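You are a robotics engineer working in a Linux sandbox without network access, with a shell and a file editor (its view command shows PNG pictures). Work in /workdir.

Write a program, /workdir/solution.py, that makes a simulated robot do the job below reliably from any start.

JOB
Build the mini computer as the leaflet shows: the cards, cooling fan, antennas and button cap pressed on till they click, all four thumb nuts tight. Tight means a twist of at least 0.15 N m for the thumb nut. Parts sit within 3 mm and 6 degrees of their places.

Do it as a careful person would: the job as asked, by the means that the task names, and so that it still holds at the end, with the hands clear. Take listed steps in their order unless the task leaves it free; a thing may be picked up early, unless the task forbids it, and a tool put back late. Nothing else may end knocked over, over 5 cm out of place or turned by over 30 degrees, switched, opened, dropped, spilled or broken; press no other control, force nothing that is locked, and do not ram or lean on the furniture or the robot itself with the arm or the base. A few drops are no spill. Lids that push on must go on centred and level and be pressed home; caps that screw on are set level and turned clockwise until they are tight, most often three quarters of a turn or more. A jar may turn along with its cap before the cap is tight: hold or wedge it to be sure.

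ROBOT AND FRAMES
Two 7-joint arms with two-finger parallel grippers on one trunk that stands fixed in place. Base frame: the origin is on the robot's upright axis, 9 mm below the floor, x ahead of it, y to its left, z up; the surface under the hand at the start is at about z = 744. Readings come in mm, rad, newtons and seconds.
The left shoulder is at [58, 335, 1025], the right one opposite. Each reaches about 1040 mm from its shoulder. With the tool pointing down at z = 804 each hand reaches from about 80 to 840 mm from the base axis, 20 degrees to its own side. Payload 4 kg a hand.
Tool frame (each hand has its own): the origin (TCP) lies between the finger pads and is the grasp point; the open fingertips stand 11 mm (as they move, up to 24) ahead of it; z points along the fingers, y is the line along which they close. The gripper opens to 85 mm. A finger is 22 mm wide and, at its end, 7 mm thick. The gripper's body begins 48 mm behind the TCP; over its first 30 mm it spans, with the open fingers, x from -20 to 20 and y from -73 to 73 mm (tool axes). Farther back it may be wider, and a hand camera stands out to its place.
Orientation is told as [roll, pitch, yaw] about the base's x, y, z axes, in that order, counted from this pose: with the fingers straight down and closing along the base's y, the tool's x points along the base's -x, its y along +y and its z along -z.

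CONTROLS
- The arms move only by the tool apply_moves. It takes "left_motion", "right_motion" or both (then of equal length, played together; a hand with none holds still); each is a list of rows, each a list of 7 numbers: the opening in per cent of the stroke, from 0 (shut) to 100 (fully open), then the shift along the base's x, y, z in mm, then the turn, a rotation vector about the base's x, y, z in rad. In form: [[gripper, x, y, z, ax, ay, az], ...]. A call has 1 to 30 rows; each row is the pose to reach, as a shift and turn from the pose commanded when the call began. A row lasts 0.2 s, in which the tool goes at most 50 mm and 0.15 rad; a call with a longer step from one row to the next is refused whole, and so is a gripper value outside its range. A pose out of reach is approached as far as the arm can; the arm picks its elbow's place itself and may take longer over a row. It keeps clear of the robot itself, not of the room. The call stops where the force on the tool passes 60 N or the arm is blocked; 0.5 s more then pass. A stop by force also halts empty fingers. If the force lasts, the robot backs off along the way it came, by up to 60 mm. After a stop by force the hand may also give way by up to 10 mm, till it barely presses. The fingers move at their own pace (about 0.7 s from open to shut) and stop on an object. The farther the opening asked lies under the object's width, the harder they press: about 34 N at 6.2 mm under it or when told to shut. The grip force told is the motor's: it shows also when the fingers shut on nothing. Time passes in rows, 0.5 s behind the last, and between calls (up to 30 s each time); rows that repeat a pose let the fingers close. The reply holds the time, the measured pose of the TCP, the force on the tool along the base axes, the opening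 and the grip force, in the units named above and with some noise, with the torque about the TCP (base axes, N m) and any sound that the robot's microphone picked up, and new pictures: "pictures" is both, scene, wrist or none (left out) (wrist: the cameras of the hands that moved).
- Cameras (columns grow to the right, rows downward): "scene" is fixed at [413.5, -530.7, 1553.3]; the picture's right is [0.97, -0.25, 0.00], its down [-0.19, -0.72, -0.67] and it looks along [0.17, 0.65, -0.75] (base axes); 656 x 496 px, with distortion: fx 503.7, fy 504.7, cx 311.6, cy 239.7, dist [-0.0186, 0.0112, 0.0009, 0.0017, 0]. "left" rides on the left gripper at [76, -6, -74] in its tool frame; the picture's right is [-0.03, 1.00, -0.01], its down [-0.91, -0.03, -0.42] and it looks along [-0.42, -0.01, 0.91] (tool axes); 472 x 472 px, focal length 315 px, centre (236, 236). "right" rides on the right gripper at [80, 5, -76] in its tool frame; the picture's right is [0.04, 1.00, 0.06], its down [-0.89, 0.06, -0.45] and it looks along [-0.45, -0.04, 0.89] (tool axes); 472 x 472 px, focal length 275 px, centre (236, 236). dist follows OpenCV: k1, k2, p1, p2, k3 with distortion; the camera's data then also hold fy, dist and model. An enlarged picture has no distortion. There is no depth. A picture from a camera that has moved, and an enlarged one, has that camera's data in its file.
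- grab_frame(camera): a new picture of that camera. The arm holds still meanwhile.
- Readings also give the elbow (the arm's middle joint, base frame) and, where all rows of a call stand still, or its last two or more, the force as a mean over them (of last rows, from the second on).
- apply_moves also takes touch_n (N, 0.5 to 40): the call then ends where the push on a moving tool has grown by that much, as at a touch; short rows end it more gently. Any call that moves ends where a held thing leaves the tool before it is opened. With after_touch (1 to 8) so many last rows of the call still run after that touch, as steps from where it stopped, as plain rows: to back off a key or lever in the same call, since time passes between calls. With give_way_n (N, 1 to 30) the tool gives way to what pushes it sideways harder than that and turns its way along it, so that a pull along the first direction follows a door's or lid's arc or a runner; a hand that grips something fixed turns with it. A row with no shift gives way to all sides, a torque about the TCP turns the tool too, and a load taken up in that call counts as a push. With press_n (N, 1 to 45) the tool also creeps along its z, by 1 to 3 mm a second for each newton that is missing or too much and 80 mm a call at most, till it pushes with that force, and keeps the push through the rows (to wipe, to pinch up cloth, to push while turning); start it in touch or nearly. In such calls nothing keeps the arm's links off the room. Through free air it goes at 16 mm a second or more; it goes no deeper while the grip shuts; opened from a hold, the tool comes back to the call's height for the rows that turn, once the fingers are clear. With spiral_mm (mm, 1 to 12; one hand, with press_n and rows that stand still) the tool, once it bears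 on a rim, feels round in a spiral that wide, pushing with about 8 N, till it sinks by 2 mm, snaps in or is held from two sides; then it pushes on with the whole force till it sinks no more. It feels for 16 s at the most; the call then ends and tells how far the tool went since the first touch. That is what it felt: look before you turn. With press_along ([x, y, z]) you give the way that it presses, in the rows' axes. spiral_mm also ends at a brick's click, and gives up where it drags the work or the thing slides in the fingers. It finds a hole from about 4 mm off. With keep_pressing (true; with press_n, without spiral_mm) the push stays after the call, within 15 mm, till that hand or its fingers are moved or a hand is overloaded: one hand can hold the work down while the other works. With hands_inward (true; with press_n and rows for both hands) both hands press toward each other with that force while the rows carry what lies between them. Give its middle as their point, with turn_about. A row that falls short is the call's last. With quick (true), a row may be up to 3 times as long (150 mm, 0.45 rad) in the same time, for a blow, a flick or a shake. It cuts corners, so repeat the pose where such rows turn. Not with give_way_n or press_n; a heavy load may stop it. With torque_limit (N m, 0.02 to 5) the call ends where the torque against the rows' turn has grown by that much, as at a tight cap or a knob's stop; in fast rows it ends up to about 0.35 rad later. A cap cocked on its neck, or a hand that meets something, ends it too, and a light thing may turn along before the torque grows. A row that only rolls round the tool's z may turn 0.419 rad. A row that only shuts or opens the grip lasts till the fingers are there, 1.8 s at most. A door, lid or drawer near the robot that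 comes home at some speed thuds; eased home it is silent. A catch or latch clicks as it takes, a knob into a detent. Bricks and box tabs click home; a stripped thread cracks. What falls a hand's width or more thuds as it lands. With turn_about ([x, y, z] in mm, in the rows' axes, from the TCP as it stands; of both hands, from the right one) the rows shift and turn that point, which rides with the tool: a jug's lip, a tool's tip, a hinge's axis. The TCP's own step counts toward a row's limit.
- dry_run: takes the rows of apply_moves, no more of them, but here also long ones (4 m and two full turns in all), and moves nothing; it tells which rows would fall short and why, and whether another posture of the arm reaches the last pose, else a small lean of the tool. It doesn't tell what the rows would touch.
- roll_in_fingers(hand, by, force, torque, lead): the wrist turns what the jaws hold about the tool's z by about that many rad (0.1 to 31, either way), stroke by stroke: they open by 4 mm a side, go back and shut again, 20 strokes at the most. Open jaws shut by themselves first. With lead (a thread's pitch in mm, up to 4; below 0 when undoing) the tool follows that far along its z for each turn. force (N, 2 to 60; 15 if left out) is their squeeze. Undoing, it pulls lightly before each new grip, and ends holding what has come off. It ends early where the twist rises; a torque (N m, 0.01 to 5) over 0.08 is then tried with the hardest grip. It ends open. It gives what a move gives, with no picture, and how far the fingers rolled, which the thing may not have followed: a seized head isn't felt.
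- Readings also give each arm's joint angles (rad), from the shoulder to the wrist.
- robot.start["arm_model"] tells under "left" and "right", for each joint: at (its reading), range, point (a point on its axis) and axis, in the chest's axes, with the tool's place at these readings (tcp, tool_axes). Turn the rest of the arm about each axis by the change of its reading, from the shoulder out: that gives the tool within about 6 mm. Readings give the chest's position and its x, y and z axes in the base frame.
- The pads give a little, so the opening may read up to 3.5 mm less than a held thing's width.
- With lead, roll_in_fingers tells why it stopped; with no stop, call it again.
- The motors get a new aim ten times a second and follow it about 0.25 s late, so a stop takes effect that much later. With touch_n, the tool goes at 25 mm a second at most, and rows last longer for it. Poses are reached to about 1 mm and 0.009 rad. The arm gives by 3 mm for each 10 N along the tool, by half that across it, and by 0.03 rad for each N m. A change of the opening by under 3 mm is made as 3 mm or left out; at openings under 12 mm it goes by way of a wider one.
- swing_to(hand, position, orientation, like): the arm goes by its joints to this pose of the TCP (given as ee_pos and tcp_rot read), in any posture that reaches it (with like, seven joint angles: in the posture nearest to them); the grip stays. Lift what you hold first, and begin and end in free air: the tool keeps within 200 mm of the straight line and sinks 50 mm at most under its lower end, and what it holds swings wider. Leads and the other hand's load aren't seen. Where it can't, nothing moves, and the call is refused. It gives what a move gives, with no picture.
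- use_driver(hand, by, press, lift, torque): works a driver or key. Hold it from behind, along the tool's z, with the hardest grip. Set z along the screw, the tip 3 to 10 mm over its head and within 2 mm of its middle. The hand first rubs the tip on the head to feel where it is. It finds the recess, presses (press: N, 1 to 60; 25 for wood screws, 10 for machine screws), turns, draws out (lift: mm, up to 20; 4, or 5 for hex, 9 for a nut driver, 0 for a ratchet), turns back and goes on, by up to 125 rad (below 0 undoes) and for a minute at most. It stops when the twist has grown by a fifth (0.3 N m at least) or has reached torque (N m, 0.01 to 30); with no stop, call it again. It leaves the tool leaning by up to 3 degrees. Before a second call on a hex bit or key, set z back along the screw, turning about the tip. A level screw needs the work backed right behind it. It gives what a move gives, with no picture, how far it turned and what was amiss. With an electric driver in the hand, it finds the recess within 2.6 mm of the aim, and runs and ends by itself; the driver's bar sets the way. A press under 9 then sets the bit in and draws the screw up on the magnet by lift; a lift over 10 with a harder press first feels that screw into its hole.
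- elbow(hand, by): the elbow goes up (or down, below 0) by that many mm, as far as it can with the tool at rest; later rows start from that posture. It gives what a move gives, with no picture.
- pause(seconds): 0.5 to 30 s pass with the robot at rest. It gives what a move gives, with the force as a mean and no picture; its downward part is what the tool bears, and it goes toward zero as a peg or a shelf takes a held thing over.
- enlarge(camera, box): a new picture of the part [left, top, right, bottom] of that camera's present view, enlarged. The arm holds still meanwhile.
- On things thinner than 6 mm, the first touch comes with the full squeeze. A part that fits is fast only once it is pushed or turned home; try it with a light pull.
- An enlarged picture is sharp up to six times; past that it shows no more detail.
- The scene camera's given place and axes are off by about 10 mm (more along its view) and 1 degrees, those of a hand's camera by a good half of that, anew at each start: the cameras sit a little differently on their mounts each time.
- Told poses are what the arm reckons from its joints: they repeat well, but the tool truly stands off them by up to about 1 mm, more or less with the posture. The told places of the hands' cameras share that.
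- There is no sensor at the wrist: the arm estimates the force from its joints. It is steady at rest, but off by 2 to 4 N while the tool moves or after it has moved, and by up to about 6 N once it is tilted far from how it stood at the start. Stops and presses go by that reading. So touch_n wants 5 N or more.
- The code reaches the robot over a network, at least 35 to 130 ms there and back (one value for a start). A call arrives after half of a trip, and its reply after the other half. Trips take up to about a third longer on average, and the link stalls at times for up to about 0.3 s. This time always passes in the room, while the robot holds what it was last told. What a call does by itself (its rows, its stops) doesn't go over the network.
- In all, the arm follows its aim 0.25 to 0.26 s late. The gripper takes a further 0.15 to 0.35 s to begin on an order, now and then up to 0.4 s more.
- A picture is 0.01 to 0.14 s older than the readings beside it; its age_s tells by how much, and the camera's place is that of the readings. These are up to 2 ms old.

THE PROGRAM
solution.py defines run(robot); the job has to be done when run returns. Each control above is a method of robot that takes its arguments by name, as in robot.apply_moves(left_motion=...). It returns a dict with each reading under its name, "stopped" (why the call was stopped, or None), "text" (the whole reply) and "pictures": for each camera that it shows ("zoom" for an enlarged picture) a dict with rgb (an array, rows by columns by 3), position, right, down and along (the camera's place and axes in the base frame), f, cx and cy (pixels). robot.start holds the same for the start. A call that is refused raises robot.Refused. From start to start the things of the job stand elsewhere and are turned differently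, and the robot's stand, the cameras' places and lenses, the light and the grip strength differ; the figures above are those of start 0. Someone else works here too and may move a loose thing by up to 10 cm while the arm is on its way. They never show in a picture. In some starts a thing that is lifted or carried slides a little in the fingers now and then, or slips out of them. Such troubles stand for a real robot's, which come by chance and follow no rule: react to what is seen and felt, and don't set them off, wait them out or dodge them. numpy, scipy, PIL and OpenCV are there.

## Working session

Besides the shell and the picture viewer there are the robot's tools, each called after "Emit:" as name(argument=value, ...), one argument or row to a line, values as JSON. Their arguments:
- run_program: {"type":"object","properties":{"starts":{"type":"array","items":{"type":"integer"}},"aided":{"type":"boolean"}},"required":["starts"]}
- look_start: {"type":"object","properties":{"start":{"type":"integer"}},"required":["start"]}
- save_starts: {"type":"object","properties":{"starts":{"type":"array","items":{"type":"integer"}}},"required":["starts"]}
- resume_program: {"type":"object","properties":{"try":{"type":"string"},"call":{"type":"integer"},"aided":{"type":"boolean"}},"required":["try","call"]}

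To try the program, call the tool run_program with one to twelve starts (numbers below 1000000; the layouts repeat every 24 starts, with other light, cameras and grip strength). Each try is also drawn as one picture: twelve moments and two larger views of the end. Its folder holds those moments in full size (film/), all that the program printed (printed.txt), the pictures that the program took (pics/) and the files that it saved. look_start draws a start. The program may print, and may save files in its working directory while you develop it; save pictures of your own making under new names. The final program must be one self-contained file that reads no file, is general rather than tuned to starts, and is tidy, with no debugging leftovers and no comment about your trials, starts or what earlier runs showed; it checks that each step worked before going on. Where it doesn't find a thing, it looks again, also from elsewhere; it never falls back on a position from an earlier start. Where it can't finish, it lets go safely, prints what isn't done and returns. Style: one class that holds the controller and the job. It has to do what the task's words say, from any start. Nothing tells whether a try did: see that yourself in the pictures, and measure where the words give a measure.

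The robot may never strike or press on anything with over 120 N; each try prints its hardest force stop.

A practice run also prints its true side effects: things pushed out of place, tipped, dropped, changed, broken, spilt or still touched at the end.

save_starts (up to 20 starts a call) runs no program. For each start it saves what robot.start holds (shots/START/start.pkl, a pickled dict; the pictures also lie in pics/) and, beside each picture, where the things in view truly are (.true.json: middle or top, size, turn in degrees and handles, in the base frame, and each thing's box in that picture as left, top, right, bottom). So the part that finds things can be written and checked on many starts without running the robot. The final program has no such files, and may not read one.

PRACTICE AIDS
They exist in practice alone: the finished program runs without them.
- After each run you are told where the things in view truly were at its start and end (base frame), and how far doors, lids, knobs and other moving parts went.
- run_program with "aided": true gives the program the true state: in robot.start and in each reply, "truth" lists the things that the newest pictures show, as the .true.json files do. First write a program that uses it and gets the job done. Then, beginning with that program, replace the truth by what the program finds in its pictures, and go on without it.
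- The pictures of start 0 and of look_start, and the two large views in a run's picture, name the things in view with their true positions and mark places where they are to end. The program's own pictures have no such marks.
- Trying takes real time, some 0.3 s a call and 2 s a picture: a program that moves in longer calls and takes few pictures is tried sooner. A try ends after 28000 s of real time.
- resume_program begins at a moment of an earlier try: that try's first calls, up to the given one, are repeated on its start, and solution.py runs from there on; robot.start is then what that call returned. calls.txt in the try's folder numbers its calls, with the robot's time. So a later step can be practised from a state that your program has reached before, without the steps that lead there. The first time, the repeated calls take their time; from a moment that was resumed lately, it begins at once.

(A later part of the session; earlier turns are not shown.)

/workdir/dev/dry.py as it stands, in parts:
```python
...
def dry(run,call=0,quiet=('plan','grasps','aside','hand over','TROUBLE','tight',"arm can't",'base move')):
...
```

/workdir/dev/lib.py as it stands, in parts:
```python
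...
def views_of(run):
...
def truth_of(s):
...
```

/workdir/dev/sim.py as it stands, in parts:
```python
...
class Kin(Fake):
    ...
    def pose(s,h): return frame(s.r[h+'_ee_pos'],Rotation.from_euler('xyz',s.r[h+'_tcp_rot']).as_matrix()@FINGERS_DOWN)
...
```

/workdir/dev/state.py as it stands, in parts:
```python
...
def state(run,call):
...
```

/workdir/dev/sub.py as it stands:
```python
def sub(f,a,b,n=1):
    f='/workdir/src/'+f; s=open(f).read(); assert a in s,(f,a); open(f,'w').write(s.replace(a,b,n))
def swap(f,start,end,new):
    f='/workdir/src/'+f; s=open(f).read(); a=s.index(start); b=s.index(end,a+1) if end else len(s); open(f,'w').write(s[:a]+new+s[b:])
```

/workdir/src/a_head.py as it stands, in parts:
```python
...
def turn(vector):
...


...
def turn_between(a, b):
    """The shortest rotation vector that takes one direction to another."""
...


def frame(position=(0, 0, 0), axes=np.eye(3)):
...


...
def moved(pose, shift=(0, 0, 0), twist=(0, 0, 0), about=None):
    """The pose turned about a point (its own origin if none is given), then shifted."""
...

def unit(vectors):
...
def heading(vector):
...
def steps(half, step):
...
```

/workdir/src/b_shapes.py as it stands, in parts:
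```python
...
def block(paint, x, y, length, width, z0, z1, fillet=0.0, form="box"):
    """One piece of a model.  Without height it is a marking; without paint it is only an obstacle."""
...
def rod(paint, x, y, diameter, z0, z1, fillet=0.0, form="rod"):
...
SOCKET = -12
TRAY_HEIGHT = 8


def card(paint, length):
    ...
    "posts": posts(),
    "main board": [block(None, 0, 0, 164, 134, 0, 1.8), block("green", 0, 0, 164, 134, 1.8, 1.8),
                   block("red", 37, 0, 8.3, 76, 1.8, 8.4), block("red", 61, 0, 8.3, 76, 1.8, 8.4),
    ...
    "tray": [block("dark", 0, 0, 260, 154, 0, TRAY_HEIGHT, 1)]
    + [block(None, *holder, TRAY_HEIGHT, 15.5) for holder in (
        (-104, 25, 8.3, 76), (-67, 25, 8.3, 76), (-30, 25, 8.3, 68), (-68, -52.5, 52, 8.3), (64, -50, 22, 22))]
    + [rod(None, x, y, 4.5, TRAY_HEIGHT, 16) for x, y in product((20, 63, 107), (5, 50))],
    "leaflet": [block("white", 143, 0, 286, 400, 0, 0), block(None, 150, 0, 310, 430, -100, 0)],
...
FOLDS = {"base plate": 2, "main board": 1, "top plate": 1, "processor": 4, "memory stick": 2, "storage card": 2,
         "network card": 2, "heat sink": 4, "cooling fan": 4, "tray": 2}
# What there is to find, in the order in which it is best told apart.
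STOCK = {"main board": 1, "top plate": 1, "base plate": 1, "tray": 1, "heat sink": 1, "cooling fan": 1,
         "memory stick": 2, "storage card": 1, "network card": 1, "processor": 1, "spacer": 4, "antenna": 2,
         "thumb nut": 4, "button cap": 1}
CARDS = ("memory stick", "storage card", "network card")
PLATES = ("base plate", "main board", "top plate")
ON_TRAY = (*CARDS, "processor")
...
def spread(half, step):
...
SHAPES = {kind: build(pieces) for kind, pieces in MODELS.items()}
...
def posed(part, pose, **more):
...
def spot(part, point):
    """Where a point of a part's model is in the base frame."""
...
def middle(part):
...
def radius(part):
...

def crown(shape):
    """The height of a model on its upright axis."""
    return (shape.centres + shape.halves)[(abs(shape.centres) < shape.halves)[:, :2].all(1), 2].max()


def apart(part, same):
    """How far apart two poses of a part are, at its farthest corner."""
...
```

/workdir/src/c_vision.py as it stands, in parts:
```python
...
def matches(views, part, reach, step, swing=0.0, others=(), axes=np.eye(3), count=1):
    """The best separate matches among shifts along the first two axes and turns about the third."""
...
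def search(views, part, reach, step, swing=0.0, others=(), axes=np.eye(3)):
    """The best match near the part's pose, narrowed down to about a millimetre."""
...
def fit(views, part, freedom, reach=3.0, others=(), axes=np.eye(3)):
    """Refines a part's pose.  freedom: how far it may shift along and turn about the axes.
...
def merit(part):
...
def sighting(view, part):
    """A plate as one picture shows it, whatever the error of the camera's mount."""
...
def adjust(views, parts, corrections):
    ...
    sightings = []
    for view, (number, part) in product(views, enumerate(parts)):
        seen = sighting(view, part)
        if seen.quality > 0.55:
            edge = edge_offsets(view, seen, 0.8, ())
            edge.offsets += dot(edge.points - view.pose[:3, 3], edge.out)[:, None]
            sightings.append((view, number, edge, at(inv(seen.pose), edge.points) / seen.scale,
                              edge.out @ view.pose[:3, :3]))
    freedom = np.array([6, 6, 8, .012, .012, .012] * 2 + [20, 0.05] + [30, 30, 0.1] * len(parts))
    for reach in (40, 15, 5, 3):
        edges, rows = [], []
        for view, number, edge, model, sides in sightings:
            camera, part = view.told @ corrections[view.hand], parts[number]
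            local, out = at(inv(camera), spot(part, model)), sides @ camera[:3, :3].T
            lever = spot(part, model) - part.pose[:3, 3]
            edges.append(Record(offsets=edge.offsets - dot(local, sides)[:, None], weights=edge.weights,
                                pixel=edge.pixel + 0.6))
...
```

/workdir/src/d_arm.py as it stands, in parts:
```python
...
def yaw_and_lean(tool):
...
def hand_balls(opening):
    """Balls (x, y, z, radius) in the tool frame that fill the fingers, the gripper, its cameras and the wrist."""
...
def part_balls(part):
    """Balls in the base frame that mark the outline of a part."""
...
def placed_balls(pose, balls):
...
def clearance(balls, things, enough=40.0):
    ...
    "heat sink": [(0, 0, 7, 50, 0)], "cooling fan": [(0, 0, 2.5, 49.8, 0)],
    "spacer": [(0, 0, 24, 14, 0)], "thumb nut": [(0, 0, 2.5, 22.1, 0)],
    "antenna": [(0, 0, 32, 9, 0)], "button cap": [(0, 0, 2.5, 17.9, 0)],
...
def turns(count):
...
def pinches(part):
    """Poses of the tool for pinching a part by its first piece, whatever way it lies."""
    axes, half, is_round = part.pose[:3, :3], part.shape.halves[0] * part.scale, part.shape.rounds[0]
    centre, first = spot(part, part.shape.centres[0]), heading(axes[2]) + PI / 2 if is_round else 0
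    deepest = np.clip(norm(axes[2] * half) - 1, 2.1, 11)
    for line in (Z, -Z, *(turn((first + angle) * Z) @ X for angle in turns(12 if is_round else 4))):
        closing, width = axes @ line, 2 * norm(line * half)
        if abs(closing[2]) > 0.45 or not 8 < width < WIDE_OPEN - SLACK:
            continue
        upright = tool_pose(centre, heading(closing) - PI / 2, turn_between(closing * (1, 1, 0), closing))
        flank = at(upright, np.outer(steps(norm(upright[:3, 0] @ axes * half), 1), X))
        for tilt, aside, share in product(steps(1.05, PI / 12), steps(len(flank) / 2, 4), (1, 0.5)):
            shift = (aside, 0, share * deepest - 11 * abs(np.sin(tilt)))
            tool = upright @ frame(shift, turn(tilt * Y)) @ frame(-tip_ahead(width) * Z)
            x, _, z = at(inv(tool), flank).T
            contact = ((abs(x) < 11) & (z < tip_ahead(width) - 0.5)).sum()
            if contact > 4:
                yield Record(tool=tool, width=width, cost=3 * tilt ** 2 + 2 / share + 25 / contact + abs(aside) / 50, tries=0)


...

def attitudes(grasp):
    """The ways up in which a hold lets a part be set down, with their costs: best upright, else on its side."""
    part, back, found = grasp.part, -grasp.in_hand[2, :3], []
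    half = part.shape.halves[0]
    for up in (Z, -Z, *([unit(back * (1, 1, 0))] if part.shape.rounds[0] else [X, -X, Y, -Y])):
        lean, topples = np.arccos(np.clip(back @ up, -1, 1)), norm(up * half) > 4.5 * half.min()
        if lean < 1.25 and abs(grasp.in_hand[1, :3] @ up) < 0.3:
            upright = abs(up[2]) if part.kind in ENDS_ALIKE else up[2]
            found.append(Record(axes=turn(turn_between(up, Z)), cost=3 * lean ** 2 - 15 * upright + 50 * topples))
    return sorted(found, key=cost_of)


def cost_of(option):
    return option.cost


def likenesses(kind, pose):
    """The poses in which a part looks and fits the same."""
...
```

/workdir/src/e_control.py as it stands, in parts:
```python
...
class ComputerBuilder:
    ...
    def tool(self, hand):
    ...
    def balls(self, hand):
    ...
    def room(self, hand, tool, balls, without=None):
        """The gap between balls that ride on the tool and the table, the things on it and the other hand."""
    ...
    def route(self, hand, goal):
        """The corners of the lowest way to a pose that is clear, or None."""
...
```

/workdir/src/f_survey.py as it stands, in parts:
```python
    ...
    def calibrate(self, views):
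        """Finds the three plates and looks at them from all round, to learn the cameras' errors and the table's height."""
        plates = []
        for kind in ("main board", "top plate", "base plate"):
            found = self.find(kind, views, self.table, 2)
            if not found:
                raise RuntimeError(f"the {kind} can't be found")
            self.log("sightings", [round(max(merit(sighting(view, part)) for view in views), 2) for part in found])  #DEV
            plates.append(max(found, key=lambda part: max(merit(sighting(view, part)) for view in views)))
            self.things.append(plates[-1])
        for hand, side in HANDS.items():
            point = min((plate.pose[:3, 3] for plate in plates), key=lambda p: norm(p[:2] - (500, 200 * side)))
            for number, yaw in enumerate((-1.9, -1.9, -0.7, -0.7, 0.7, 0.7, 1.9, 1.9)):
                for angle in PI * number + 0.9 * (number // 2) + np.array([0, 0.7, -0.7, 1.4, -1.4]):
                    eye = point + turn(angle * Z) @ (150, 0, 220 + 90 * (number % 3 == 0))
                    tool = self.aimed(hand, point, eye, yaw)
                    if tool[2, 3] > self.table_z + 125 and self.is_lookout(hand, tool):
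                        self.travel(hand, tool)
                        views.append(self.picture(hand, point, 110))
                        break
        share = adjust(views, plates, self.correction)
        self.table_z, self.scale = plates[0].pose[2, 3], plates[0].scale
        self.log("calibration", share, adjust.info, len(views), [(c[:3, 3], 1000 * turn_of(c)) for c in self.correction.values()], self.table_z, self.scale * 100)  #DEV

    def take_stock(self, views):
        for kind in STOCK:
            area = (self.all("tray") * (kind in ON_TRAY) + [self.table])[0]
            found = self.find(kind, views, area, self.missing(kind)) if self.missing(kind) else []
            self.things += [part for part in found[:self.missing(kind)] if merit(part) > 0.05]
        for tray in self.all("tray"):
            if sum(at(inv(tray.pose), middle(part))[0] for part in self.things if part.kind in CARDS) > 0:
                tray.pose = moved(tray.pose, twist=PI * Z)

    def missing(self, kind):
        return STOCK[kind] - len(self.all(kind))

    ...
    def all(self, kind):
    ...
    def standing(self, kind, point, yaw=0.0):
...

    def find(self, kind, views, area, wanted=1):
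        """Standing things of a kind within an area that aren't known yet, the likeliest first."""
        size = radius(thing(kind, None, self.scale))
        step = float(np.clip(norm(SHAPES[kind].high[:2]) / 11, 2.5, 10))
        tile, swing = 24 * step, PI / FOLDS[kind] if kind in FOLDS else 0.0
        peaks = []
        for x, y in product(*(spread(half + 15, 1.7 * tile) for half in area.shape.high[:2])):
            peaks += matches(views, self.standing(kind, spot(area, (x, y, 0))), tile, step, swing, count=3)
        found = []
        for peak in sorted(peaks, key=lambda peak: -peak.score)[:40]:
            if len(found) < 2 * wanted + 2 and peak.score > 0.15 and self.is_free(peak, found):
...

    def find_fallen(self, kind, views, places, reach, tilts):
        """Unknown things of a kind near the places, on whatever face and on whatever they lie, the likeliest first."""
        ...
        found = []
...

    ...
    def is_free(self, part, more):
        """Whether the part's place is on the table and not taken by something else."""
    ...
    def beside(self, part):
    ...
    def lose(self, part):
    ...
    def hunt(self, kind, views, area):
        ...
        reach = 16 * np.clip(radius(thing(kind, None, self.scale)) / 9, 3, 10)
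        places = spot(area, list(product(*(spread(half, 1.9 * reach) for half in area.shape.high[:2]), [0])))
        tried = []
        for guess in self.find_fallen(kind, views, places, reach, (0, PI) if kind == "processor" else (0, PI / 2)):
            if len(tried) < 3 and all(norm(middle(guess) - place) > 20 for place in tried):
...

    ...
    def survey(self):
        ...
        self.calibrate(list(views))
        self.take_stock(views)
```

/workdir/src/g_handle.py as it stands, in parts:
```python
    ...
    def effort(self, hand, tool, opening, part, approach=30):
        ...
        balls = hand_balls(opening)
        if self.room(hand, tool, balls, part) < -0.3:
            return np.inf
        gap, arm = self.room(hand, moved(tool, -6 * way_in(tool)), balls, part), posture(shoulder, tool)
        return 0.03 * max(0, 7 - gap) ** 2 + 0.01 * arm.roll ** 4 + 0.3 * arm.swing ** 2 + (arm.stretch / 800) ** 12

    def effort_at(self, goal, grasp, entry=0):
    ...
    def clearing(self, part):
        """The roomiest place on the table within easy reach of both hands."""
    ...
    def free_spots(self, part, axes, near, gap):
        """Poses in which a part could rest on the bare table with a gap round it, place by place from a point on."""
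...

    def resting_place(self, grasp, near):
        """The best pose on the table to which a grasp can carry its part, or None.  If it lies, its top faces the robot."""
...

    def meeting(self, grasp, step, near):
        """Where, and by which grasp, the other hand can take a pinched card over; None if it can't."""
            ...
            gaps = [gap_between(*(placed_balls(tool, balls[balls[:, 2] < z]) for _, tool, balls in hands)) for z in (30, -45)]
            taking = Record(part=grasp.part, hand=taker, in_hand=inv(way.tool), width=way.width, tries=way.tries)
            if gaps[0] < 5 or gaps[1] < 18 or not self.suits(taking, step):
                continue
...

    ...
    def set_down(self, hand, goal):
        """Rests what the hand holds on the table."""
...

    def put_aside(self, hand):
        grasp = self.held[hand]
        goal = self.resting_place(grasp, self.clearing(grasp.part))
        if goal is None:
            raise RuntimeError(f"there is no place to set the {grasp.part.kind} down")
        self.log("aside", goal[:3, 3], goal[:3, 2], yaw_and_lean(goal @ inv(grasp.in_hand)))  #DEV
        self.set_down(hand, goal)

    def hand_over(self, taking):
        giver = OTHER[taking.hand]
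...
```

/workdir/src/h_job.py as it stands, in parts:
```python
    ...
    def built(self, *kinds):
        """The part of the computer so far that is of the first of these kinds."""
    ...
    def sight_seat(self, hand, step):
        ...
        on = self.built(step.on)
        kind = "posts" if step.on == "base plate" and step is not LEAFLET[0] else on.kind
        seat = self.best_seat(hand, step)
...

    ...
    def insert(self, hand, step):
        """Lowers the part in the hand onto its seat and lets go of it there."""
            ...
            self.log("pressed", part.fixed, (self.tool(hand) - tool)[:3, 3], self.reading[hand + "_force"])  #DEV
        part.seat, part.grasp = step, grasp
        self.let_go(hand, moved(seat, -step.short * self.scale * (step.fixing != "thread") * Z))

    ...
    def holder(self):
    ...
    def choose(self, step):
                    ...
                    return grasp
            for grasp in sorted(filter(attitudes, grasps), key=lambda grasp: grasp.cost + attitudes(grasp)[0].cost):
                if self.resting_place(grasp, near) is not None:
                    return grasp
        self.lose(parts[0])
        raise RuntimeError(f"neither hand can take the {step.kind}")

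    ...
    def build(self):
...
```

```bash
cd /workdir/dev && cat > e.py <<'E'
from sub import *
swap('d_arm.py','def attitudes','def cost_of','''def attitudes(grasp):
    """The ways up in which a grasp lets its part be set down, with their costs: best upright, else on its side."""
    part, back = posed(grasp.part, np.eye(4)), -grasp.in_hand[2, :3]
    half, hand = part.shape.halves[0], placed_balls(inv(grasp.in_hand), hand_balls(grasp.width))
    for up in (Z, -Z, *([unit(back * (1, 1, 0))] if part.shape.rounds[0] else [X, -X, Y, -Y])):
        lean, topples = np.arccos(np.clip(back @ up, -1, 1)), norm(up * half) > 4.5 * half.min()
        if lean < 1.25 and abs(grasp.in_hand[1, :3] @ up) < 0.3 \\
                and min(hand[:, :3] @ up - hand[:, 3]) > min(part_balls(part)[:, :3] @ up) - 2.2:
            upright = abs(up[2]) if part.kind in ENDS_ALIKE else up[2]
            yield Record(grasp=grasp, axes=turn(turn_between(up, Z)),
                         cost=grasp.cost + 3 * lean ** 2 - 15 * upright + 50 * topples)


''')
sub('d_arm.py','"spacer": [(0, 0, 24, 14, 0)]','"spacer": [(0, 0, 24, 14, 0), (0, 0, 35, 14, 0)]')
swap('g_handle.py','    def resting_place','    def meeting','''    def resting_place(self, grasps, near):
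        """The best grasp and pose for setting a part on the table, or None.  If it lies, its top faces the robot."""
        for option in sorted((option for grasp in grasps for option in attitudes(grasp)), key=cost_of)[:30]:
            for poses in islice(filter(None, self.free_spots(option.grasp.part, option.axes, near, 22)), 0, 100, 12):
                costs = [self.effort_at(moved(pose, Z), option.grasp) + 2 * pose[0, 2] for pose in poses]
                if min(costs) < np.inf:
                    return Record(grasp=option.grasp, pose=poses[np.argmin(costs)])
        return None

''')
swap('g_handle.py','    def put_aside','    def hand_over','''    def put_aside(self, hand):
        place = self.resting_place([self.held[hand]], self.clearing(None))
        if not place:
            raise RuntimeError(f"there is no place to set the {self.held[hand].part.kind} down")
        self.log("aside", place.pose[:3, 3], place.pose[:3, 2], *yaw_and_lean(place.pose @ inv(place.grasp.in_hand)))  #DEV
        self.set_down(hand, place.pose)

''')
sub('g_handle.py','width=way.width, tries=way.tries)\n            if gaps','width=way.width, tries=way.tries, cost=0)\n            if gaps')
swap('h_job.py','            for grasp in sorted(filter(attitudes','        self.lose(parts[0])','''            if place := self.resting_place(grasps, near):
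                return place.grasp
''')
E
python3 e.py; cat > t_dry2.py <<'E'
from dry import *
run=sys.argv[1];rng=np.random.default_rng(int(sys.argv[2]))
b=dry(run);b.done=0;b.last=99
co=b.carry_out;seen=set()
def c(step):
    if id(step) not in seen and step.kind in (*CARDS,'spacer','antenna','thumb nut','button cap'):
        seen.add(id(step));L=[p for p in b.all(step.kind) if not p.seat];p=L[0];ax=p.pose[:3,1] if p.kind in CARDS else turn(rng.uniform(0,7)*Z)@X
        ang=PI if p.kind=='button cap' else PI/2*rng.choice([-1,1])*(rng.uniform(.7,1.3) if p.kind in CARDS else 1)
        p.pose=moved(p.pose,rng.normal(0,8,3)*(1,1,0)+60*Z,ang*ax,middle(p))
        while min(clearance(part_balls(p),b.beside(p)),part_balls(p)[:,2].min()-b.table_z)>.2: p.pose=moved(p.pose,-.2*Z)
        print('==',p.kind,middle(p).round());b.loose=lambda k:[p]
    co(step)
b.carry_out=c;t0=time.time();b.build();print(time.time()-t0)
E
(python3 dry.py 020_start4 > /tmp/o1 2>&1 &  python3 t_dry2.py 020_start5 1 >/tmp/o2 2>&1; wait); head -n 20 /tmp/o1|cut -c1-150; sed 's/  */ /g' /tmp/o2 | head -n 80|cut -c1-120
```

```text
   grasps 6
   aside [ 400.   -120.    728.81] [0. 0. 1.] 3.08 [ 0.05  0.78 -0.  ]
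The computer is built.
020_start4 20.11024570465088
 plan left 2 0.48 [810.12 206.19 730.1 ] 3.13 [-0. -0.15 0. ] 20.49
 plan right 2 0.12 [ 659.76 -405.15 745.35] 3.01 [0. 0. 0.] 32.41
== memory stick [ 756. -264. 746.]
 grasps 67
 plan right 0 3.91 [ 758.61 -250.92 752.12] -1.74 [ 0.26 -0.04 0. ] 64.82
 hand over [452. 32. 880.1] [20.73 53.11]
== memory stick [ 744. -284. 748.]
 grasps 96
 plan right 0 3.46 [ 741.77 -298.58 746.72] 1.41 [0. 0. 0.] 64.82
 hand over [452. 32. 880.1] [18.87 32.94]
== network card [ 680. -282. 748.]
 grasps 104
 plan right 0 3.24 [ 693.93 -284.25 751.72] 2.98 [0. 0. 0.] 41.94
 hand over [500. 0. 880.1] [ 9.48 60.04]
== storage card [ 748. -323. 746.]
 grasps 86
 plan right 0 3.4 [ 750.71 -308.87 743.65] -1.73 [0. 0. 0.] 57.19
 hand over [452. 32. 880.1] [16.87 21.29]
 plan right 2 0.21 [628.26 15.99 749.83] -3.05 [0. 0. 0.] 4.58
 TROUBLE generator raised StopIteration
Setback: generator raised StopIteration.
 TROUBLE generator raised StopIteration
Setback: generator raised StopIteration.
 TROUBLE generator raised StopIteration
Setback: generator raised StopIteration.
 TROUBLE generator raised StopIteration
Setback: generator raised StopIteration.
 TROUBLE generator raised StopIteration
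Setback: generator raised StopIteration.
 TROUBLE generator raised StopIteration
Setback: generator raised StopIteration.
 TROUBLE generator raised StopIteration
Setback: generator raised StopIteration.
 TROUBLE generator raised StopIteration
Setback: generator raised StopIteration.
Stopped: 8 attempts have failed. Not done: cooling fan, spacer, spacer, spacer, spacer, top plate, thumb nut, thumb nut,
8.747177362442017
```

```bash
cd /workdir/dev && sed -i 's/^    co(step)/    co(step);vars(b).pop("loose",0)/' t_dry2.py && cat > t_stock.py <<'E'
from state import *
for run in sys.argv[1:]:
    b=state(run,0);V=views_of(run)[:8];old=b.things;b.things=[t for t in old if t.kind in('walls','leaflet')]
    out=[];b.log=lambda *a:0
    for v in V: v.blockers=v.blockers+b.all('leaflet')
    for k in('main board','top plate','base plate'):
        F=b.find(k,V,b.table,2);m=[max(merit(sighting(v,p)) for v in V) for p in F];b.things.append(F[np.argmax(m)]);out.append(k[:4]+str(np.round(sorted(m)[::-1][:2],2)))
    b.things=[t for t in old if t.kind in('walls','leaflet',*PLATES)]
    for v in V: v.pose=v.told@b.correction[v.hand]
    b.log=lambda k,L:out.append(k[:4]+str(np.round(sorted([l[1]*l[2] for l in L])[::-1][STOCK[k]-1:][:2],2)))
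    b.take_stock(V);print(run[4:],*out,'worst',max(min([norm(middle(p)-middle(q)) for q in b.all(p.kind)]+[999]) for p in old).round(1))
E
(python3 t_stock.py 020_start{4,5,9,10,11,16,19,20} > /tmp/o1 2>&1 &  python3 t_dry2.py 020_start5 1 >/tmp/o2 2>&1; wait); cat /tmp/o1|sed 's/0\././g;s/  */ /g'|cut -c1-250; sed 's/  */ /g' /tmp/o2 | grep -v grasps| tail -n +17|cut -c1-120
```

```text
start4 main[.52] top [.56 .13] base[.49 .08] tray[.58 .58] heat[.57 .12] cool[.57 .05] memo[.6] stor[.33 .03] netw[.58 .07] proc[.14 .06] spac[.69 .55] ante[.72 .17] thum[.59 .08] butt[.62] worst .3
start5 main[.63] top [.72 .32] base[.49 .15] tray[.57 .57] heat[.55 .07] cool[.57 .09] memo[.53 .06] stor[.2 .16] netw[.46 .14] proc[.13 .06] spac[.72 .33] ante[.72 .37] thum[.66] butt[.51] worst 155.4
start9 main[.56] top [.54 .33] base[.5 .1] tray[.6 .59] heat[.53 .12] cool[.53 .1 ] memo[.6 .05] stor[.49 .08] netw[.55 .06] proc[.2 .04] spac[.74 .34] ante[.73 .21] thum[.64 .06] butt[.56] worst .3
start10 main[.54] top [.28 .13] base[.57 .06] tray[.56 .55] heat[.53 .1 ] cool[.54 .1 ] memo[.43 .04] stor[.12 .03] netw[.53 .05] proc[.15 .04] spac[.5 .23] ante[.63 .37] thum[.66 .05] butt[.52] worst .5
start11 main[.55] top [.74 .12] base[.52 .11] tray[.5 .5] heat[.56 .09] cool[.62 .07] memo[.51] stor[.36 .05] netw[.52 .2 ] proc[.08 .03] spac[.35 .33] ante[.65 .19] thum[.56] butt[.49] worst .3
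start16 main[.53] top [.3 .13] base[.45 .09] tray[.62 .24] heat[.57 .09] cool[.64 .09] memo[.48 .09] stor[.13 .06] netw[.51 .06] proc[.13 .04] spac[.68 .24] ante[.73 .16] thum[.62 .04] butt[.48] worst .7
start19 main[.56] top [.31 .13] base[.5 .08] tray[.62 .61] heat[.54 .35] cool[.69 .07] memo[.42] stor[.18 .07] netw[.52 .1 ] proc[.13 .04] spac[.38 .33] ante[.56 .21] thum[.57 .08] butt[.58] worst .7
start20 main[.46] top [.2 .19] base[.5 .08] tray[.66 .65] heat[.52 .35] cool[.48 .08] memo[.41 .05] stor[.19 .13] netw[.43 .05] proc[.17 .07] spac[.63 .26] ante[.75 . ] thum[.62 .08] butt[.58] worst .4
== spacer [ 762. -145. 737.]
 plan right 0 5.24 [ 740.67 -141.79 736.82] -0.15 [-0.08 -0.52 0. ] 13.34
 aside [420. 120. 773.95] [ 0. 0. -1.] -0.64 [ 0.62 0.84 -0. ]
 plan right 2 0.16 [420. 120. 730.1] -2.36 [ 0.11 -0.11 0. ] 13.34
== spacer [ 343. -394. 737.]
 plan right 0 6.16 [ 354.81 -411.92 736.82] 2.15 [ 0.66 0.43 -0. ] 13.34
 aside [420. 80. 773.95] [ 0. -0. -1.] 2.3 [-0.59 -0.52 0. ]
 plan left 2 0.17 [420. 80. 730.1] 2.36 [-0.11 -0.11 0. ] 13.34
== spacer [ 482. -348. 736.]
 plan right 0 6.22 [ 461.5 -356.18 736.42] -2.77 [-0.28 0.73 0. ] 13.34
 aside [420. 80. 730.1] [0. 0. 1.] -0.68 [ 0.49 0.61 -0. ]
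 plan left 2 0.09 [420. 80. 730.1] 2.62 [0. 0. 0.] 13.34
== spacer [ 345. -264. 737.]
 plan right 0 6.14 [ 328.98 -278.85 736.82] -2.42 [-0.52 0.59 0. ] 13.34
 aside [420. 80. 730.1] [0. 0. 1.] 2.3 [-0.59 -0.52 0. ]
 plan right 2 0.04 [420. 80. 730.1] -2.36 [0. 0. 0.] 13.34
 plan left 2 0.53 [609.57 158.14 730.1 ] 2.33 [ 0.11 0.1 -0. ] 47.66
== thumb nut [821. 404. 741.]
 plan left 0 3.63 [824.43 399.5 740.57] -2.58 [ 0.14 -0.22 0. ] 11.34
 aside [445.53 118.72 740.2 ] [-0.97 0.22 0. ] -1.8 [0. 0. 0.]
 plan right 0 6.24 [445.53 118.72 740.2 ] 2.91 [ 0.12 0.51 -0. ] 21.11
 aside [440. 120. 741.44] [ 0. -0. -1.] 2.32 [-0.77 -0.71 0. ]
 tight way -inf
 tight way -inf
 TROUBLE there is no clear way for the hand
Setback: there is no clear way for the hand.
 aside [440. 120. 741.44] [ 0. -0. -1.] 2.32 [-0.77 -0.71 0. ]
 tight way -inf
 tight way -inf
 TROUBLE there is no clear way for the hand
Setback: there is no clear way for the hand.
 aside [440. 120. 741.44] [ 0. -0. -1.] 2.32 [-0.77 -0.71 0. ]
 tight way -inf
 tight way -inf
 TROUBLE there is no clear way for the hand
Setback: there is no clear way for the hand.
 aside [440. 120. 741.44] [ 0. -0. -1.] 2.32 [-0.77 -0.71 0. ]
 tight way -inf
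 tight way -inf
 TROUBLE there is no clear way for the hand
Setback: there is no clear way for the hand.
 aside [440. 120. 741.44] [ 0. -0. -1.] 2.32 [-0.77 -0.71 0. ]
 tight way -inf
 tight way -inf
 TROUBLE there is no clear way for the hand
Setback: there is no clear way for the hand.
 aside [440. 120. 741.44] [ 0. -0. -1.] 2.32 [-0.77 -0.71 0. ]
 tight way -inf
 tight way -inf
 TROUBLE there is no clear way for the hand
Setback: there is no clear way for the hand.
 aside [440. 120. 741.44] [ 0. -0. -1.] 2.32 [-0.77 -0.71 0. ]
 tight way -inf
 tight way -inf
 TROUBLE there is no clear way for the hand
Setback: there is no clear way for the hand.
 aside [440. 120. 741.44] [ 0. -0. -1.] 2.32 [-0.77 -0.71 0. ]
 tight way -inf
 tight way -inf
 TROUBLE there is no clear way for the hand
Setback: there is no clear way for the hand.
Stopped: 8 attempts have failed. Not done: thumb nut, thumb nut, thumb nut, thumb nut, button cap, antenna, antenna.
 aside [440. 120. 741.44] [ 0. -0. -1.] 2.32 [-0.77 -0.71 0. ]
 tight way -inf
 tight way -inf
 TROUBLE there is no clear way for the hand
Setback: there is no clear way for the hand.
 aside [440. 120. 741.44] [ 0. -0. -1.] 2.32 [-0.77 -0.71 0. ]
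 tight way -inf
 tight way -inf
 TROUBLE there is no clear way for the hand
Setback: there is no clear way for the hand.
 aside [440. 120. 741.44] [ 0. -0. -1.] 2.32 [-0.77 -0.71 0. ]
 tight way -inf
 tight way -inf
 TROUBLE there is no clear way for the hand
Setback: there is no clear way for the hand.
 aside [440. 120. 741.44] [ 0. -0. -1.] 2.32 [-0.77 -0.71 0. ]
 tight way -inf
 tight way -inf
 TROUBLE there is no clear way for the hand
Setback: there is no clear way for the hand.
 aside [440. 120. 741.44] [ 0. -0. -1.] 2.32 [-0.77 -0.71 0. ]
 tight way -inf
 tight way -inf
 TROUBLE there is no clear way for the hand
Setback: there is no clear way for the hand.
 aside [440. 120. 741.44] [ 0. -0. -1.] 2.32 [-0.77 -0.71 0. ]
 tight way -inf
 tight way -inf
 TROUBLE there is no clear way for the hand
Setback: there is no clear way for the hand.
 aside [440. 120. 741.44] [ 0. -0. -1.] 2.32 [-0.77 -0.71 0. ]
 tight way -inf
 tight way -inf
 TROUBLE there is no clear way for the hand
Setback: there is no clear way for the hand.
 aside [440. 120. 741.44] [ 0. -0. -1.] 2.32 [-0.77 -0.71 0. ]
 tight way -inf
 tight way -inf
 TROUBLE there is no clear way for the hand
Setback: there is no clear way for the hand.
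The hands stay where they are.
30.816518783569336
```

```bash
cd /workdir/dev && python3 - <<'E'
from state import *
for r in ('020_start10','020_start9','020_start5'):
    b=state(r,9999);print([(k,round(heading(b.all(k)[0].pose[:3,0]),2)) for k in PLATES])
E
cat > /tmp/dbg.py <<'E'
import sys;sys.argv=['','020_start5','1']
s=open('/workdir/dev/t_dry2.py').read().replace('b.carry_out=c;','''b.carry_out=c;b.log=lambda *a:0;rt=b.route
def r(h,g):
    x=rt(h,g)
    if not x:
        B=b.balls(h);print(h,b.tool(h)[:3,3],g[:3,3],yaw_and_lean(b.tool(h)),yaw_and_lean(g),b.held[h] is None,b.room(h,b.tool(h),B),[round(b.room(h,moved(g,z*Z),B)) for z in range(0,200,20)]);sys.exit()
    return x
b.route=r
''')
exec(s)
E
python3 - < /tmp/dbg.py | tail -n 1
```

```text
[('base plate', np.float64(0.29)), ('main board', np.float64(0.29)), ('top plate', np.float64(0.29))]
[('base plate', np.float64(-1.26)), ('main board', np.float64(1.88)), ('top plate', np.float64(-1.26))]
[('base plate', np.float64(-1.48)), ('main board', np.float64(-1.48)), ('top plate', np.float64(0.76))]
right [455.643 116.389 782.018] [428.528 132.303 776.826] (np.float64(2.914726679422703), array([ 0.118,  0.51 , -0.   ])) (np.float64(2.3212610765597543), array([-0.766, -0.714,  0.   ])) False 24.99999999996419 [25, 29, 14, 3, -3, -7, -7, -7, -7, -7]
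```

```bash
cd /workdir/dev && cat > e.py <<'E'
from sub import *
sub('g_handle.py','''        if self.room(hand, tool, balls, part) < -0.3:
            return np.inf
''','''        if self.room(hand, tool, balls, part) < -0.3 or tool[2, 2] > -0.9 and self.room(hand, moved(tool, 150 * Z), balls) < 20:
            return np.inf
''')
sub('g_handle.py','''                if min(costs) < np.inf:
                    return Record(grasp=option.grasp, pose=poses[np.argmin(costs)])
''','''                grasp, pose = option.grasp, poses[np.argmin(costs)]
                if min(costs) < np.inf and (not self.holder() or self.route(grasp.hand, moved(pose @ inv(grasp.in_hand), 25 * Z))):
                    return Record(grasp=grasp, pose=pose)
''')
sub('h_job.py','''        part.seat, part.grasp = step, grasp
''','''        if step is LEAFLET[0]:  # the board settles which end of the base plate is which
            self.built(step.on).pose = seat @ frame(-step.place * self.scale)
        part.seat, part.grasp = step, grasp
''')
sub('b_shapes.py','''# What there is to find, in the order in which it is best told apart.
''','')
swap('f_survey.py','''        plates = []
        for kind in ("main board"''','        for hand, side in HANDS.items():','''        self.take_stock(PLATES, views, lambda part: merit(part) + max(merit(sighting(view, part)) for view in views))
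        plates = [part for part in self.things if part.kind in PLATES]
        if len(plates) < 2:
            raise RuntimeError("the plates can't be found")
''')
sub('f_survey.py','''        self.table_z, self.scale = plates[0].pose[2, 3], plates[0].scale
''','''        self.table_z, self.scale = plates[0].pose[2, 3], plates[0].scale
        self.things = [other for other in self.things if other.kind not in PLATES]
''')
sub('f_survey.py','''self.table_z, self.scale * 100)  #DEV
''','''self.table_z, self.scale * 100)  #DEV
        if share < 0.6:
            raise RuntimeError("the pictures of the plates don't agree")
''')
swap('f_survey.py','    def take_stock','    def missing','''    def take_stock(self, kinds, views, rating=merit):
        """Notes the standing things of some kinds.  Where they look alike, the best match gets the place."""
        found = [part for kind in kinds for part in self.find(kind, views)]
        self.log("stock", *[f"{p.kind[:4]} {rating(p):.2f}" for p in sorted(found, key=rating, reverse=True)[:sum(STOCK[k] for k in kinds) + 3]])  #DEV
        for part in sorted(found, key=rating, reverse=True):
            if self.missing(part.kind) and self.is_free(part, []) and rating(part) > 0.05:
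                self.things.append(part)

''')
swap('f_survey.py','    def find(self','    def find_fallen','''    def find(self, kind, views):
        """What may be standing things of a kind: in the tray's holders if it is kept there, else anywhere on the table."""
        step = float(np.clip(norm(SHAPES[kind].high[:2]) / 11, 2.5, 10))
        swing, peaks, found = PI / FOLDS.get(kind, np.inf), [], []
        if kind in ON_TRAY and self.all("tray"):
            reach, places = 2 * step, [at(pose, np.multiply((x, y, 0), self.scale)) for x, y, *_ in TRAY_HOLDERS
                                       for pose in likenesses("tray", self.all("tray")[0].pose)]
        else:
            reach, places = 24 * step, tiles(self.table, 40 * step)
        for place in places:
            peaks += matches(views, self.standing(kind, place), reach, step, swing, count=3)
        for peak in sorted(peaks, key=lambda peak: -peak.score)[:60]:
            if len(found) < 2 * STOCK[kind] + 4 and peak.score > 0.1 and self.is_free(peak, found):
                part = self.standing(kind, peak.pose[:3, 3], heading(peak.pose[:3, 0]))
                part = search(views, part, 2.5 * step, step / 2, min(swing, 2 * step / radius(part)), self.things)
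                found.append(fit(views, part, (3, 3, 0, 0, 0, 0.05 * (swing > 0)), 3, self.things))
        return found

''')
swap('f_survey.py','        self.take_stock(views)',None,'''        for kinds in (PLATES, ["tray"], ["heat sink", "cooling fan"], CARDS):
            self.take_stock(kinds, views)
        for tray in self.all("tray"):
            if sum(at(inv(tray.pose), middle(part))[0] for part in self.things if part.kind in CARDS) > 0:
                tray.pose = moved(tray.pose, twist=PI * Z)
        for kinds in (["processor"], ["spacer", "antenna"], ["thumb nut", "button cap"]):
            self.take_stock(kinds, views)
''')
sub('f_survey.py','''        places = spot(area, list(product(*(spread(half, 1.9 * reach) for half in area.shape.high[:2]), [0])))
        tried = []
''','''        places, tried = tiles(area, 1.9 * reach), []
''')
swap('b_shapes.py','''    + [block(None, *holder, TRAY''','''    + [rod(None, x, y, 4.5''','''    + [block(None, *holder, TRAY_HEIGHT, 15.5) for holder in TRAY_HOLDERS]
''')
sub('b_shapes.py','TRAY_HEIGHT = 8\n','TRAY_HEIGHT = 8\nTRAY_HOLDERS = [(-104, 25, 8.3, 76), (-67, 25, 8.3, 76), (-30, 25, 8.3, 68), (-68, -52.5, 52, 8.3), (64, -50, 22, 22)]\n')
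sub('b_shapes.py','def crown(','''def tiles(area, size):
    """The middles of squares of about that size that cover an area."""
    return spot(area, list(product(*(spread(half, size) for half in area.shape.high[:2]), [0])))


def crown(''')
sub('c_vision.py','''    freedom = np.array([6, 6, 8,''','''    if not sightings:
        return 0.0
    freedom = np.array([6, 6, 8,''')
E
python3 e.py; cat > t_stock.py <<'E'
from state import *
for run in sys.argv[1:]:
    b=state(run,0);V=views_of(run)[:8];old=b.things;room=[t for t in old if t.kind in('walls','leaflet')]
    out=[];b.log=lambda *a:out.append(' '.join(a[-5:-1] if len(a)>6 else a[1:]))
    for v in V: v.blockers=v.blockers+b.all('leaflet')
    b.things=list(room);b.take_stock(PLATES,V,lambda part: merit(part) + max(merit(sighting(view, part)) for view in V))
    w=max(min([norm(middle(p)-middle(q)) for q in b.all(p.kind)]+[999]) for p in old if p.kind in PLATES)
    for v in V: v.pose=v.told@b.correction[v.hand]
    t=b.table
    def cal(v): b.things=list(room);b.table=t
    b.overview=lambda:V;b.calibrate=cal;b.survey();del out[2:4]
    print(run[9:],' | '.join(out),'worst',round(w),max(min([norm(middle(p)-middle(q)) for q in b.all(p.kind)]+[999]) for p in old).round(1),round(apart(b.all('top plate')[0],[p for p in old if p.kind=='top plate'][0])))
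E
(python3 t_stock.py 020_start{5,10,11,19,20} > /tmp/o1 2>&1 &  python3 t_dry2.py 020_start5 1 >/tmp/o2 2>&1; python3 t_dry2.py 020_start9 2 >/tmp/o3 2>&1; wait); cat /tmp/o1|sed 's/ 0\././g;s/  */ /g'|cut -c1-280; sed 's/  */ /g' /tmp/o2 | grep -v grasps| tail -n +34|head -n 40| cut -c1-100; grep -c "" /tmp/o3; grep "TROUB\|built\|Stop\|tight\|can't" /tmp/o3 | sort | uniq -c
```

```text
5 main.79 base.65 base.29 base.21 | main.56 base.51 base.09 base.06 | netw.47 netw.41 netw.34 stor.19 | proc.13 proc.03 proc.01 | spac.73 spac.72 spac.47 ante.39 | thum.66 butt.52 butt.41 butt.41 worst 10.5 0
10 main.77 top .75 base.20 top .19 | main.47 base.09 base.07 top .05 | memo.40 netw.35 netw.34 netw.33 | proc.14 proc.04 proc.01 | spac.61 ante.50 spac.50 ante.47 | thum.66 butt.54 butt.44 butt.36 worst 7 20.0 0
11 main.88 base.65 base.28 top .17 | main.54 base.49 top .08 base.06 | memo.51 netw.48 stor.39 netw.34 | proc.07 proc.03 | spac.60 ante.41 spac.34 ante.32 | thum.57 butt.48 butt.37 butt.37 worst 9.4 0
19 main.81 top .51 base.27 base.25 | base.45 top .32 base.08 base.07 | memo.42 netw.34 netw.27 stor.18 | proc.13 proc.04 proc.01 | ante.57 ante.45 spac.39 ante.32 | butt.57 thum.57 butt.37 butt.35 worst 5.7 0
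20 base.63 top .35 top .24 base.19 | main.43 top .26 base.08 top .06 | netw.42 memo.41 netw.40 stor.18 | proc.17 proc.04 | spac.70 spac.63 ante.40 ante.36 | thum.63 butt.58 butt.40 butt.37 worst 8.3 0
== thumb nut [821. 404. 741.]
 plan left 0 3.63 [824.43 399.5 740.57] -2.58 [ 0.14 -0.22 0. ] 11.34
 aside [445.53 118.72 740.2 ] [-0.97 0.22 0. ] -1.8 [0. 0. 0.]
 plan right 0 6.24 [445.53 118.72 740.2 ] 2.91 [ 0.12 0.51 -0. ] 21.11
 aside [480. 120. 741.44] [ 0. -0. -1.] 2.58 [-0.55 -0.89 0. ]
 plan right 2 0.18 [480. 120. 730.1] -2.36 [ 0.11 -0.11 0. ] 21.07
== thumb nut [ 516. -494. 741.]
 plan right 0 6.11 [ 510.94 -490.99 740.57] 2.58 [ 0.28 0.44 -0. ] 21.11
 aside [480. 120. 730.1] [0. 0. 1.] 2.58 [-0.56 -0.89 0. ]
 plan left 2 0.09 [480. 120. 730.1] 2.62 [0. 0. 0.] 21.07
== thumb nut [ 522. -140. 740.]
 plan right 0 6.16 [ 524.77 -144.87 740.17] -1.14 [-0.47 -0.22 0. ] 21.11
 aside [440. 120. 730.1] [0. 0. 1.] 2.53 [-0.6 -0.86 0. ]
 plan left 2 0.16 [440. 120. 730.1] 2.62 [-0.07 -0.13 0. ] 21.07
== thumb nut [ 599. -375. 741.]
 plan right 0 6.17 [ 602.87 -371.38 740.77] -2.34 [-0.37 0.37 0. ] 21.11
 aside [480. 120. 741.44] [-0. 0. -1.] 2.61 [-0.53 -0.9 0. ]
 plan right 2 0.1 [480. 120. 730.1] -2.36 [0. 0. 0.] 21.07
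== button cap [476. -30. 736.]
 plan right 0 6.87 [475.82 -29.8 741.45] -1.14 [-0.71 -0.33 0. ] 17.06
 aside [463.65 55.78 738.61] [-0.65 0.76 0. ] -0.86 [ 0.59 0.51 -0. ]
 plan right 0 3.49 [463.65 55.78 738.61] -2.43 [0. 0. 0.] 11.25
 aside [405.56 -0.41 738.61] [-1. 0.07 0. ] -1.64 [0. 0. 0.]
 plan right 0 3.48 [405.56 -0.41 738.61] -1.64 [0. 0. 0.] 11.25
 aside [405.56 -0.41 738.61] [-1. 0.07 0. ] -1.64 [0. 0. 0.]
 plan right 0 3.48 [405.56 -0.41 738.61] -1.64 [0. 0. 0.] 11.25
 aside [405.56 -0.41 738.61] [-1. 0.07 0. ] -1.64 [0. 0. 0.]
 plan right 0 3.48 [405.56 -0.41 738.61] -1.64 [0. 0. 0.] 11.25
 aside [405.56 -0.41 738.61] [-1. 0.07 0. ] -1.64 [0. 0. 0.]
 TROUBLE no hand gets the button cap to its seat
Setback: no hand gets the button cap to its seat.
 plan right 0 3.48 [405.56 -0.41 738.61] -1.64 [0. 0. 0.] 11.25
 aside [405.56 -0.41 738.61] [-1. 0.07 0. ] -1.64 [0. 0. 0.]
 plan right 0 3.48 [405.56 -0.41 738.61] -1.64 [0. 0. 0.] 11.25
 aside [405.56 -0.41 738.61] [-1. 0.07 0. ] -1.64 [0. 0. 0.]
 plan right 0 3.48 [405.56 -0.41 738.61] -1.64 [0. 0. 0.] 11.25
 aside [405.56 -0.41 738.61] [-1. 0.07 0. ] -1.64 [0. 0. 0.]
 plan right 0 3.48 [405.56 -0.41 738.61] -1.64 [0. 0. 0.] 11.25
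 aside [405.56 -0.41 738.61] [-1. 0.07 0. ] -1.64 [0. 0. 0.]
 plan right 0 3.48 [405.56 -0.41 738.61] -1.64 [0. 0. 0.] 11.25
212
      8    TROUBLE no hand gets the button cap to its seat
      1 Stopped: 8 attempts have failed.  Not done: button cap, antenna, antenna.
```

```bash
cd /workdir/dev && cat > e.py <<'E'
from sub import *
sub('d_arm.py','steps(len(flank) / 2, 4)','steps(1, 1 / 3) * min(len(flank) / 2, 15)')
swap('f_survey.py','        for kinds in (PLATES, ["tray"]',None,'''        for kinds in (PLATES, ["tray"], ["heat sink"], ["cooling fan"], ["memory stick"]):
            self.take_stock(kinds, views)
        for tray in self.all("tray"):  # the memory sticks tell its two ends apart
            if sum(at(inv(tray.pose), middle(part))[0] for part in self.all("memory stick")) > 0:
                tray.pose = moved(tray.pose, twist=PI * Z)
        for kinds in (["network card"], ["storage card"], ["processor"], ["spacer", "antenna"], ["thumb nut"], ["button cap"]):
            self.take_stock(kinds, views)
''')
sub('f_survey.py','search(views, part, 2.5 * step, step / 2,','search(views, part, min(2.5 * step, reach / 3), step / 2,')
sub('f_survey.py','reach, places = 2 * step, [at(pose','reach, places = 1.6 * step, [at(pose')
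E
python3 e.py; sed -i "s/a\[-5:-1\] if len(a)>6 else a\[1:\]/a[-4:-2] if len(a)>5 else a[1:3]/; s/del out\[2:4\]/del out[:6]/" t_stock.py
(python3 t_stock.py 020_start{5,10,11,16,20} 015_start{2,3,8,21}> /tmp/o1 2>&1 &  python3 t_dry2.py 020_start10 3 >/tmp/o2 2>&1; python3 t_dry2.py 020_start9 2 >/tmp/o3 2>&1; wait); cat /tmp/o1|sed 's/ 0\././g;s/  */ /g'|cut -c1-280;  grep -c "" /tmp/o[23]; grep "TROUB\|built\|Stop\|tight\|can't" /tmp/o[23] | sort | uniq -c
```

```text
Still running in the background as job /tmp/bash_jobs.1000/9687577abb37 (pid 5375).
```

```bash
cat /tmp/bash_jobs.1000/9687577abb37/stdout; tail -n 1 /tmp/o2 /tmp/o3
```

```text
5 netw.60 netw.02 | stor.34 | proc.13 | spac.72 spac.47 | thum.67 thum.66 | butt.52 butt.01 worst 10.5 0
10 netw.60 netw.03 | stor.36 | proc.14 proc.01 | ante.50 spac.50 | thum.66 thum.08 | butt.54 butt.00 worst 7 20.0 0
11 netw.51 netw.02 | stor.39 | proc.08 | ante.41 spac.34 | thum.65 thum.65 | butt.48 worst 9.6 0
16 netw.53 netw.03 | stor.40 | proc.13 | spac.68 ante.34 | thum.63 thum.23 | butt.48 butt.02 worst 7.7 231
20 netw.62 netw.04 | stor.42 | proc.17 | spac.63 ante.40 | thum.63 thum.08 | butt.58 butt.02 worst 8.3 0
2 netw.62 netw.02 | stor.48 | proc.20 | spac.67 spac.37 | thum.72 thum.72 | butt.64 butt.00 worst 10.4 213
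3 netw.44 netw.03 | stor.37 | proc.14 | spac.40 ante.38 | thum.56 thum.45 | butt.60 butt.05 worst 14 2.2 3
8 netw.62 netw.03 | stor.45 | proc.10 | spac.54 ante.39 | thum.64 thum.07 | butt.60 worst 9.4 207
21 netw.61 netw.03 | stor.48 | proc.10 | ante.60 ante.40 | thum.63 thum.08 | butt.63 butt.12 worst 8.4 0
/tmp/o2:96
/tmp/o3:212
      1 /tmp/o2:The computer is built.
      8 /tmp/o3:   TROUBLE no hand gets the button cap to its seat
      1 /tmp/o3:Stopped: 8 attempts have failed.  Not done: button cap, antenna, antenna.
==> /tmp/o2 <==
50.91903233528137

==> /tmp/o3 <==
137.69980692863464
```

```bash
cd /workdir/dev && cat > /tmp/t.py <<'E'
import sys;sys.path.insert(0,'/workdir/dev')
from state import *
for run in sys.argv[1:]:
    b=state(run,0);V=views_of(run)[:8];p=b.all('top plate')[0];s=int(run[9:])
    for v in V: v.blockers=v.blockers+b.all('leaflet');v.pose=v.told@b.correction[v.hand]
    q=posed(p,moved(p.pose,twist=PI*Z));T=[t for t in truth_of(s) if t['name']=='top plate']
    print(s,round(heading(p.pose[:3,0])*57.3),[t.get('yaw',t.get('turn')) for t in T],[round(merit(fit(V,search(V,x,3,1.5,.02),(3,3,0,0,0,.05))),2) for x in(p,q)])
    if s==10:
        for k in('spacer','antenna'):
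            print(k,[(middle(x)[:2].round().tolist()) for x in b.all(k)],[t['centre'][:2] for t in truth_of(s) if t['name']==k])
        b.things=[t for t in b.things if t.kind not in('spacer','antenna')]
        for k in('spacer','antenna'): print([(middle(x)[:2].round().tolist(),round(merit(x),2)) for x in b.find(k,V)])
E
(python3 /tmp/t.py 020_start{16,10,19,20,4} & python3 /tmp/t.py 015_start{2,8,3}; wait) | sed 's/np.float64//g'; grep -A9 "== button" /tmp/o3 | cut -c1-100
```

```text
2 90 [90.0] [(0.55), (0.26)]
8 73 [73.0] [(0.62), (0.27)]
3 3 [2.0] [(0.47), (0.21)]
16 -175 [5.0] [(0.28), (0.62)]
10 -82 [-82.0] [(0.52), (0.26)]
spacer [[778.0, -429.0], [530.0, -405.0], [773.0, -133.0], [590.0, -297.0]] [[779.0, -429.0], [591.0, -296.0], [772.0, -132.0], [531.0, -405.0]]
antenna [[688.0, -395.0], [625.0, -404.0]] []
[([778.0, -429.0], (0.76)), ([773.0, -133.0], (0.61)), ([530.0, -405.0], (0.72)), ([590.0, -297.0], (0.48)), ([690.0, -396.0], (0.15)), ([627.0, -406.0], (0.2)), ([777.0, -425.0], (0.24)), ([701.0, -395.0], (0.05)), ([578.0, -161.0], (0.07)), ([773.0, -133.0], (0.24)), ([607.0, -234.0], (0.04)), ([530.0, -409.0], (0.17))]
[([688.0, -395.0], (0.71)), ([778.0, -430.0], (0.5)), ([625.0, -404.0], (0.63)), ([530.0, -405.0], (0.36)), ([772.0, -133.0], (0.47)), ([591.0, -297.0], (0.21)), ([778.0, -427.0], (0.36)), ([699.0, -393.0], (0.1))]
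19 27 [-153.0] [(0.33), (0.68)]
20 -83 [97.0] [(0.27), (0.47)]
4 -78 [-78.0] [(0.61), (0.29)]
== button cap [596. 397. 745.]
   grasps 392
   plan left 0 7.67 [595.87 397.17 750.86] 1.99 [ 0.72  0.32 -0.  ] 17.1
   aside [457.22 -64.85 747.74] [0.5  0.87 0.  ] -2.09 [ 0.68 -0.39  0.  ]
   grasps 288
   plan left 0 3.49 [457.22 -64.85 747.74] 2.62 [0. 0. 0.] 11.27
   aside [385.4  -61.43 747.74] [-0.97  0.26  0.  ] -1.83 [0. 0. 0.]
   grasps 256
   plan right 0 3.47 [385.4  -61.43 747.74] -1.83 [0. 0. 0.] 11.27
   aside [385.59 -59.99 747.74] [-1. -0.  0.] -1.57 [0. 0. 0.]
```

```bash
cd /workdir/dev && cat > e.py <<'E'
from sub import *
swap('f_survey.py','''                part = self.standing(kind, peak.pose[:3, 3], heading''','        return found','''                ways = [self.standing(kind, peak.pose[:3, 3], heading(peak.pose[:3, 0]) + angle)
                        for angle in turns(2 if FOLDS.get(kind) == 1 else 1)]
                ways = [search(views, way, 2.5 * step, step / 2, min(swing, 2 * step / radius(way)), self.things) for way in ways]
                found.append(max((fit(views, way, (3, 3, 0, 0, 0, 0.05 * (swing > 0)), 3, self.things) for way in ways), key=merit))
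''')
sub('f_survey.py','reach, places = 1.6 * step, [at(pose','reach, places = 3 * step, [at(pose')
E
python3 e.py; sed -i "s/max(min(\[norm(middle(p)-middle(q)) for q in b.all(p.kind)\]+\[999\]) for p in old).round(1)/max((round(min([norm(middle(p)-middle(q)) for q in b.all(p.kind)]+[999]),1),p.kind) for p in old)/" t_stock.py; python3 t_stock.py 020_start10 015_start2 | sed 's/np.float64//' & python3 - <<'E'
from dry import *
b=dry('020_start9');p=b.all('button cap')[0];p.pose=frame((385.6,-60,747.74),turn(-PI/2*Y));print(b.table_z,b.scale*17.9/2,b.clearing(p))
W=list(pinches(p));G=b.grasps(p,W);print(len(W),len(G))
for o in sorted((o for g in G for o in attitudes(g)),key=cost_of)[:5]: print(o.cost,o.grasp.hand,o.grasp.cost,o.axes[2],yaw_and_lean(p.pose@inv(o.grasp.in_hand)))
E
wait
```

```text
739.4854286422222 8.548655775834908 [ 380.    -240.     739.485]
324 283
3.478465005321774 right 3.4784650053157735 [ 1. -0.  0.] (np.float64(-1.5707963267948961), array([0., 0., 0.]))
3.479306819977982 left 3.4793068199719817 [ 1. -0.  0.] (np.float64(1.5707963267948961), array([0., 0., 0.]))
3.53503056153622 right 3.5350305615302196 [ 1. -0.  0.] (np.float64(-1.5707963267948961), array([0., 0., 0.]))
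3.5352376368033154 right 3.535237636797315 [ 1. -0.  0.] (np.float64(-1.5707963267948961), array([0., 0., 0.]))
3.5357839549667713 left 3.535783954960771 [ 1. -0.  0.] (np.float64(1.5707963267948961), array([0., 0., 0.]))
10 netw 0.60 netw 0.06 | stor 0.38 stor 0.03 | proc 0.14 proc 0.05 | ante 0.50 spac 0.50 | thum 0.66 thum 0.08 | butt 0.54 butt 0.00 worst 7 ((20.0), 'base plate') 0
2 netw 0.63 netw 0.06 | stor 0.48 stor 0.02 | proc 0.20 proc 0.04 | spac 0.67 spac 0.37 | thum 0.72 thum 0.72 | butt 0.64 butt 0.00 worst 10 ((0.4), 'memory stick') 0
```

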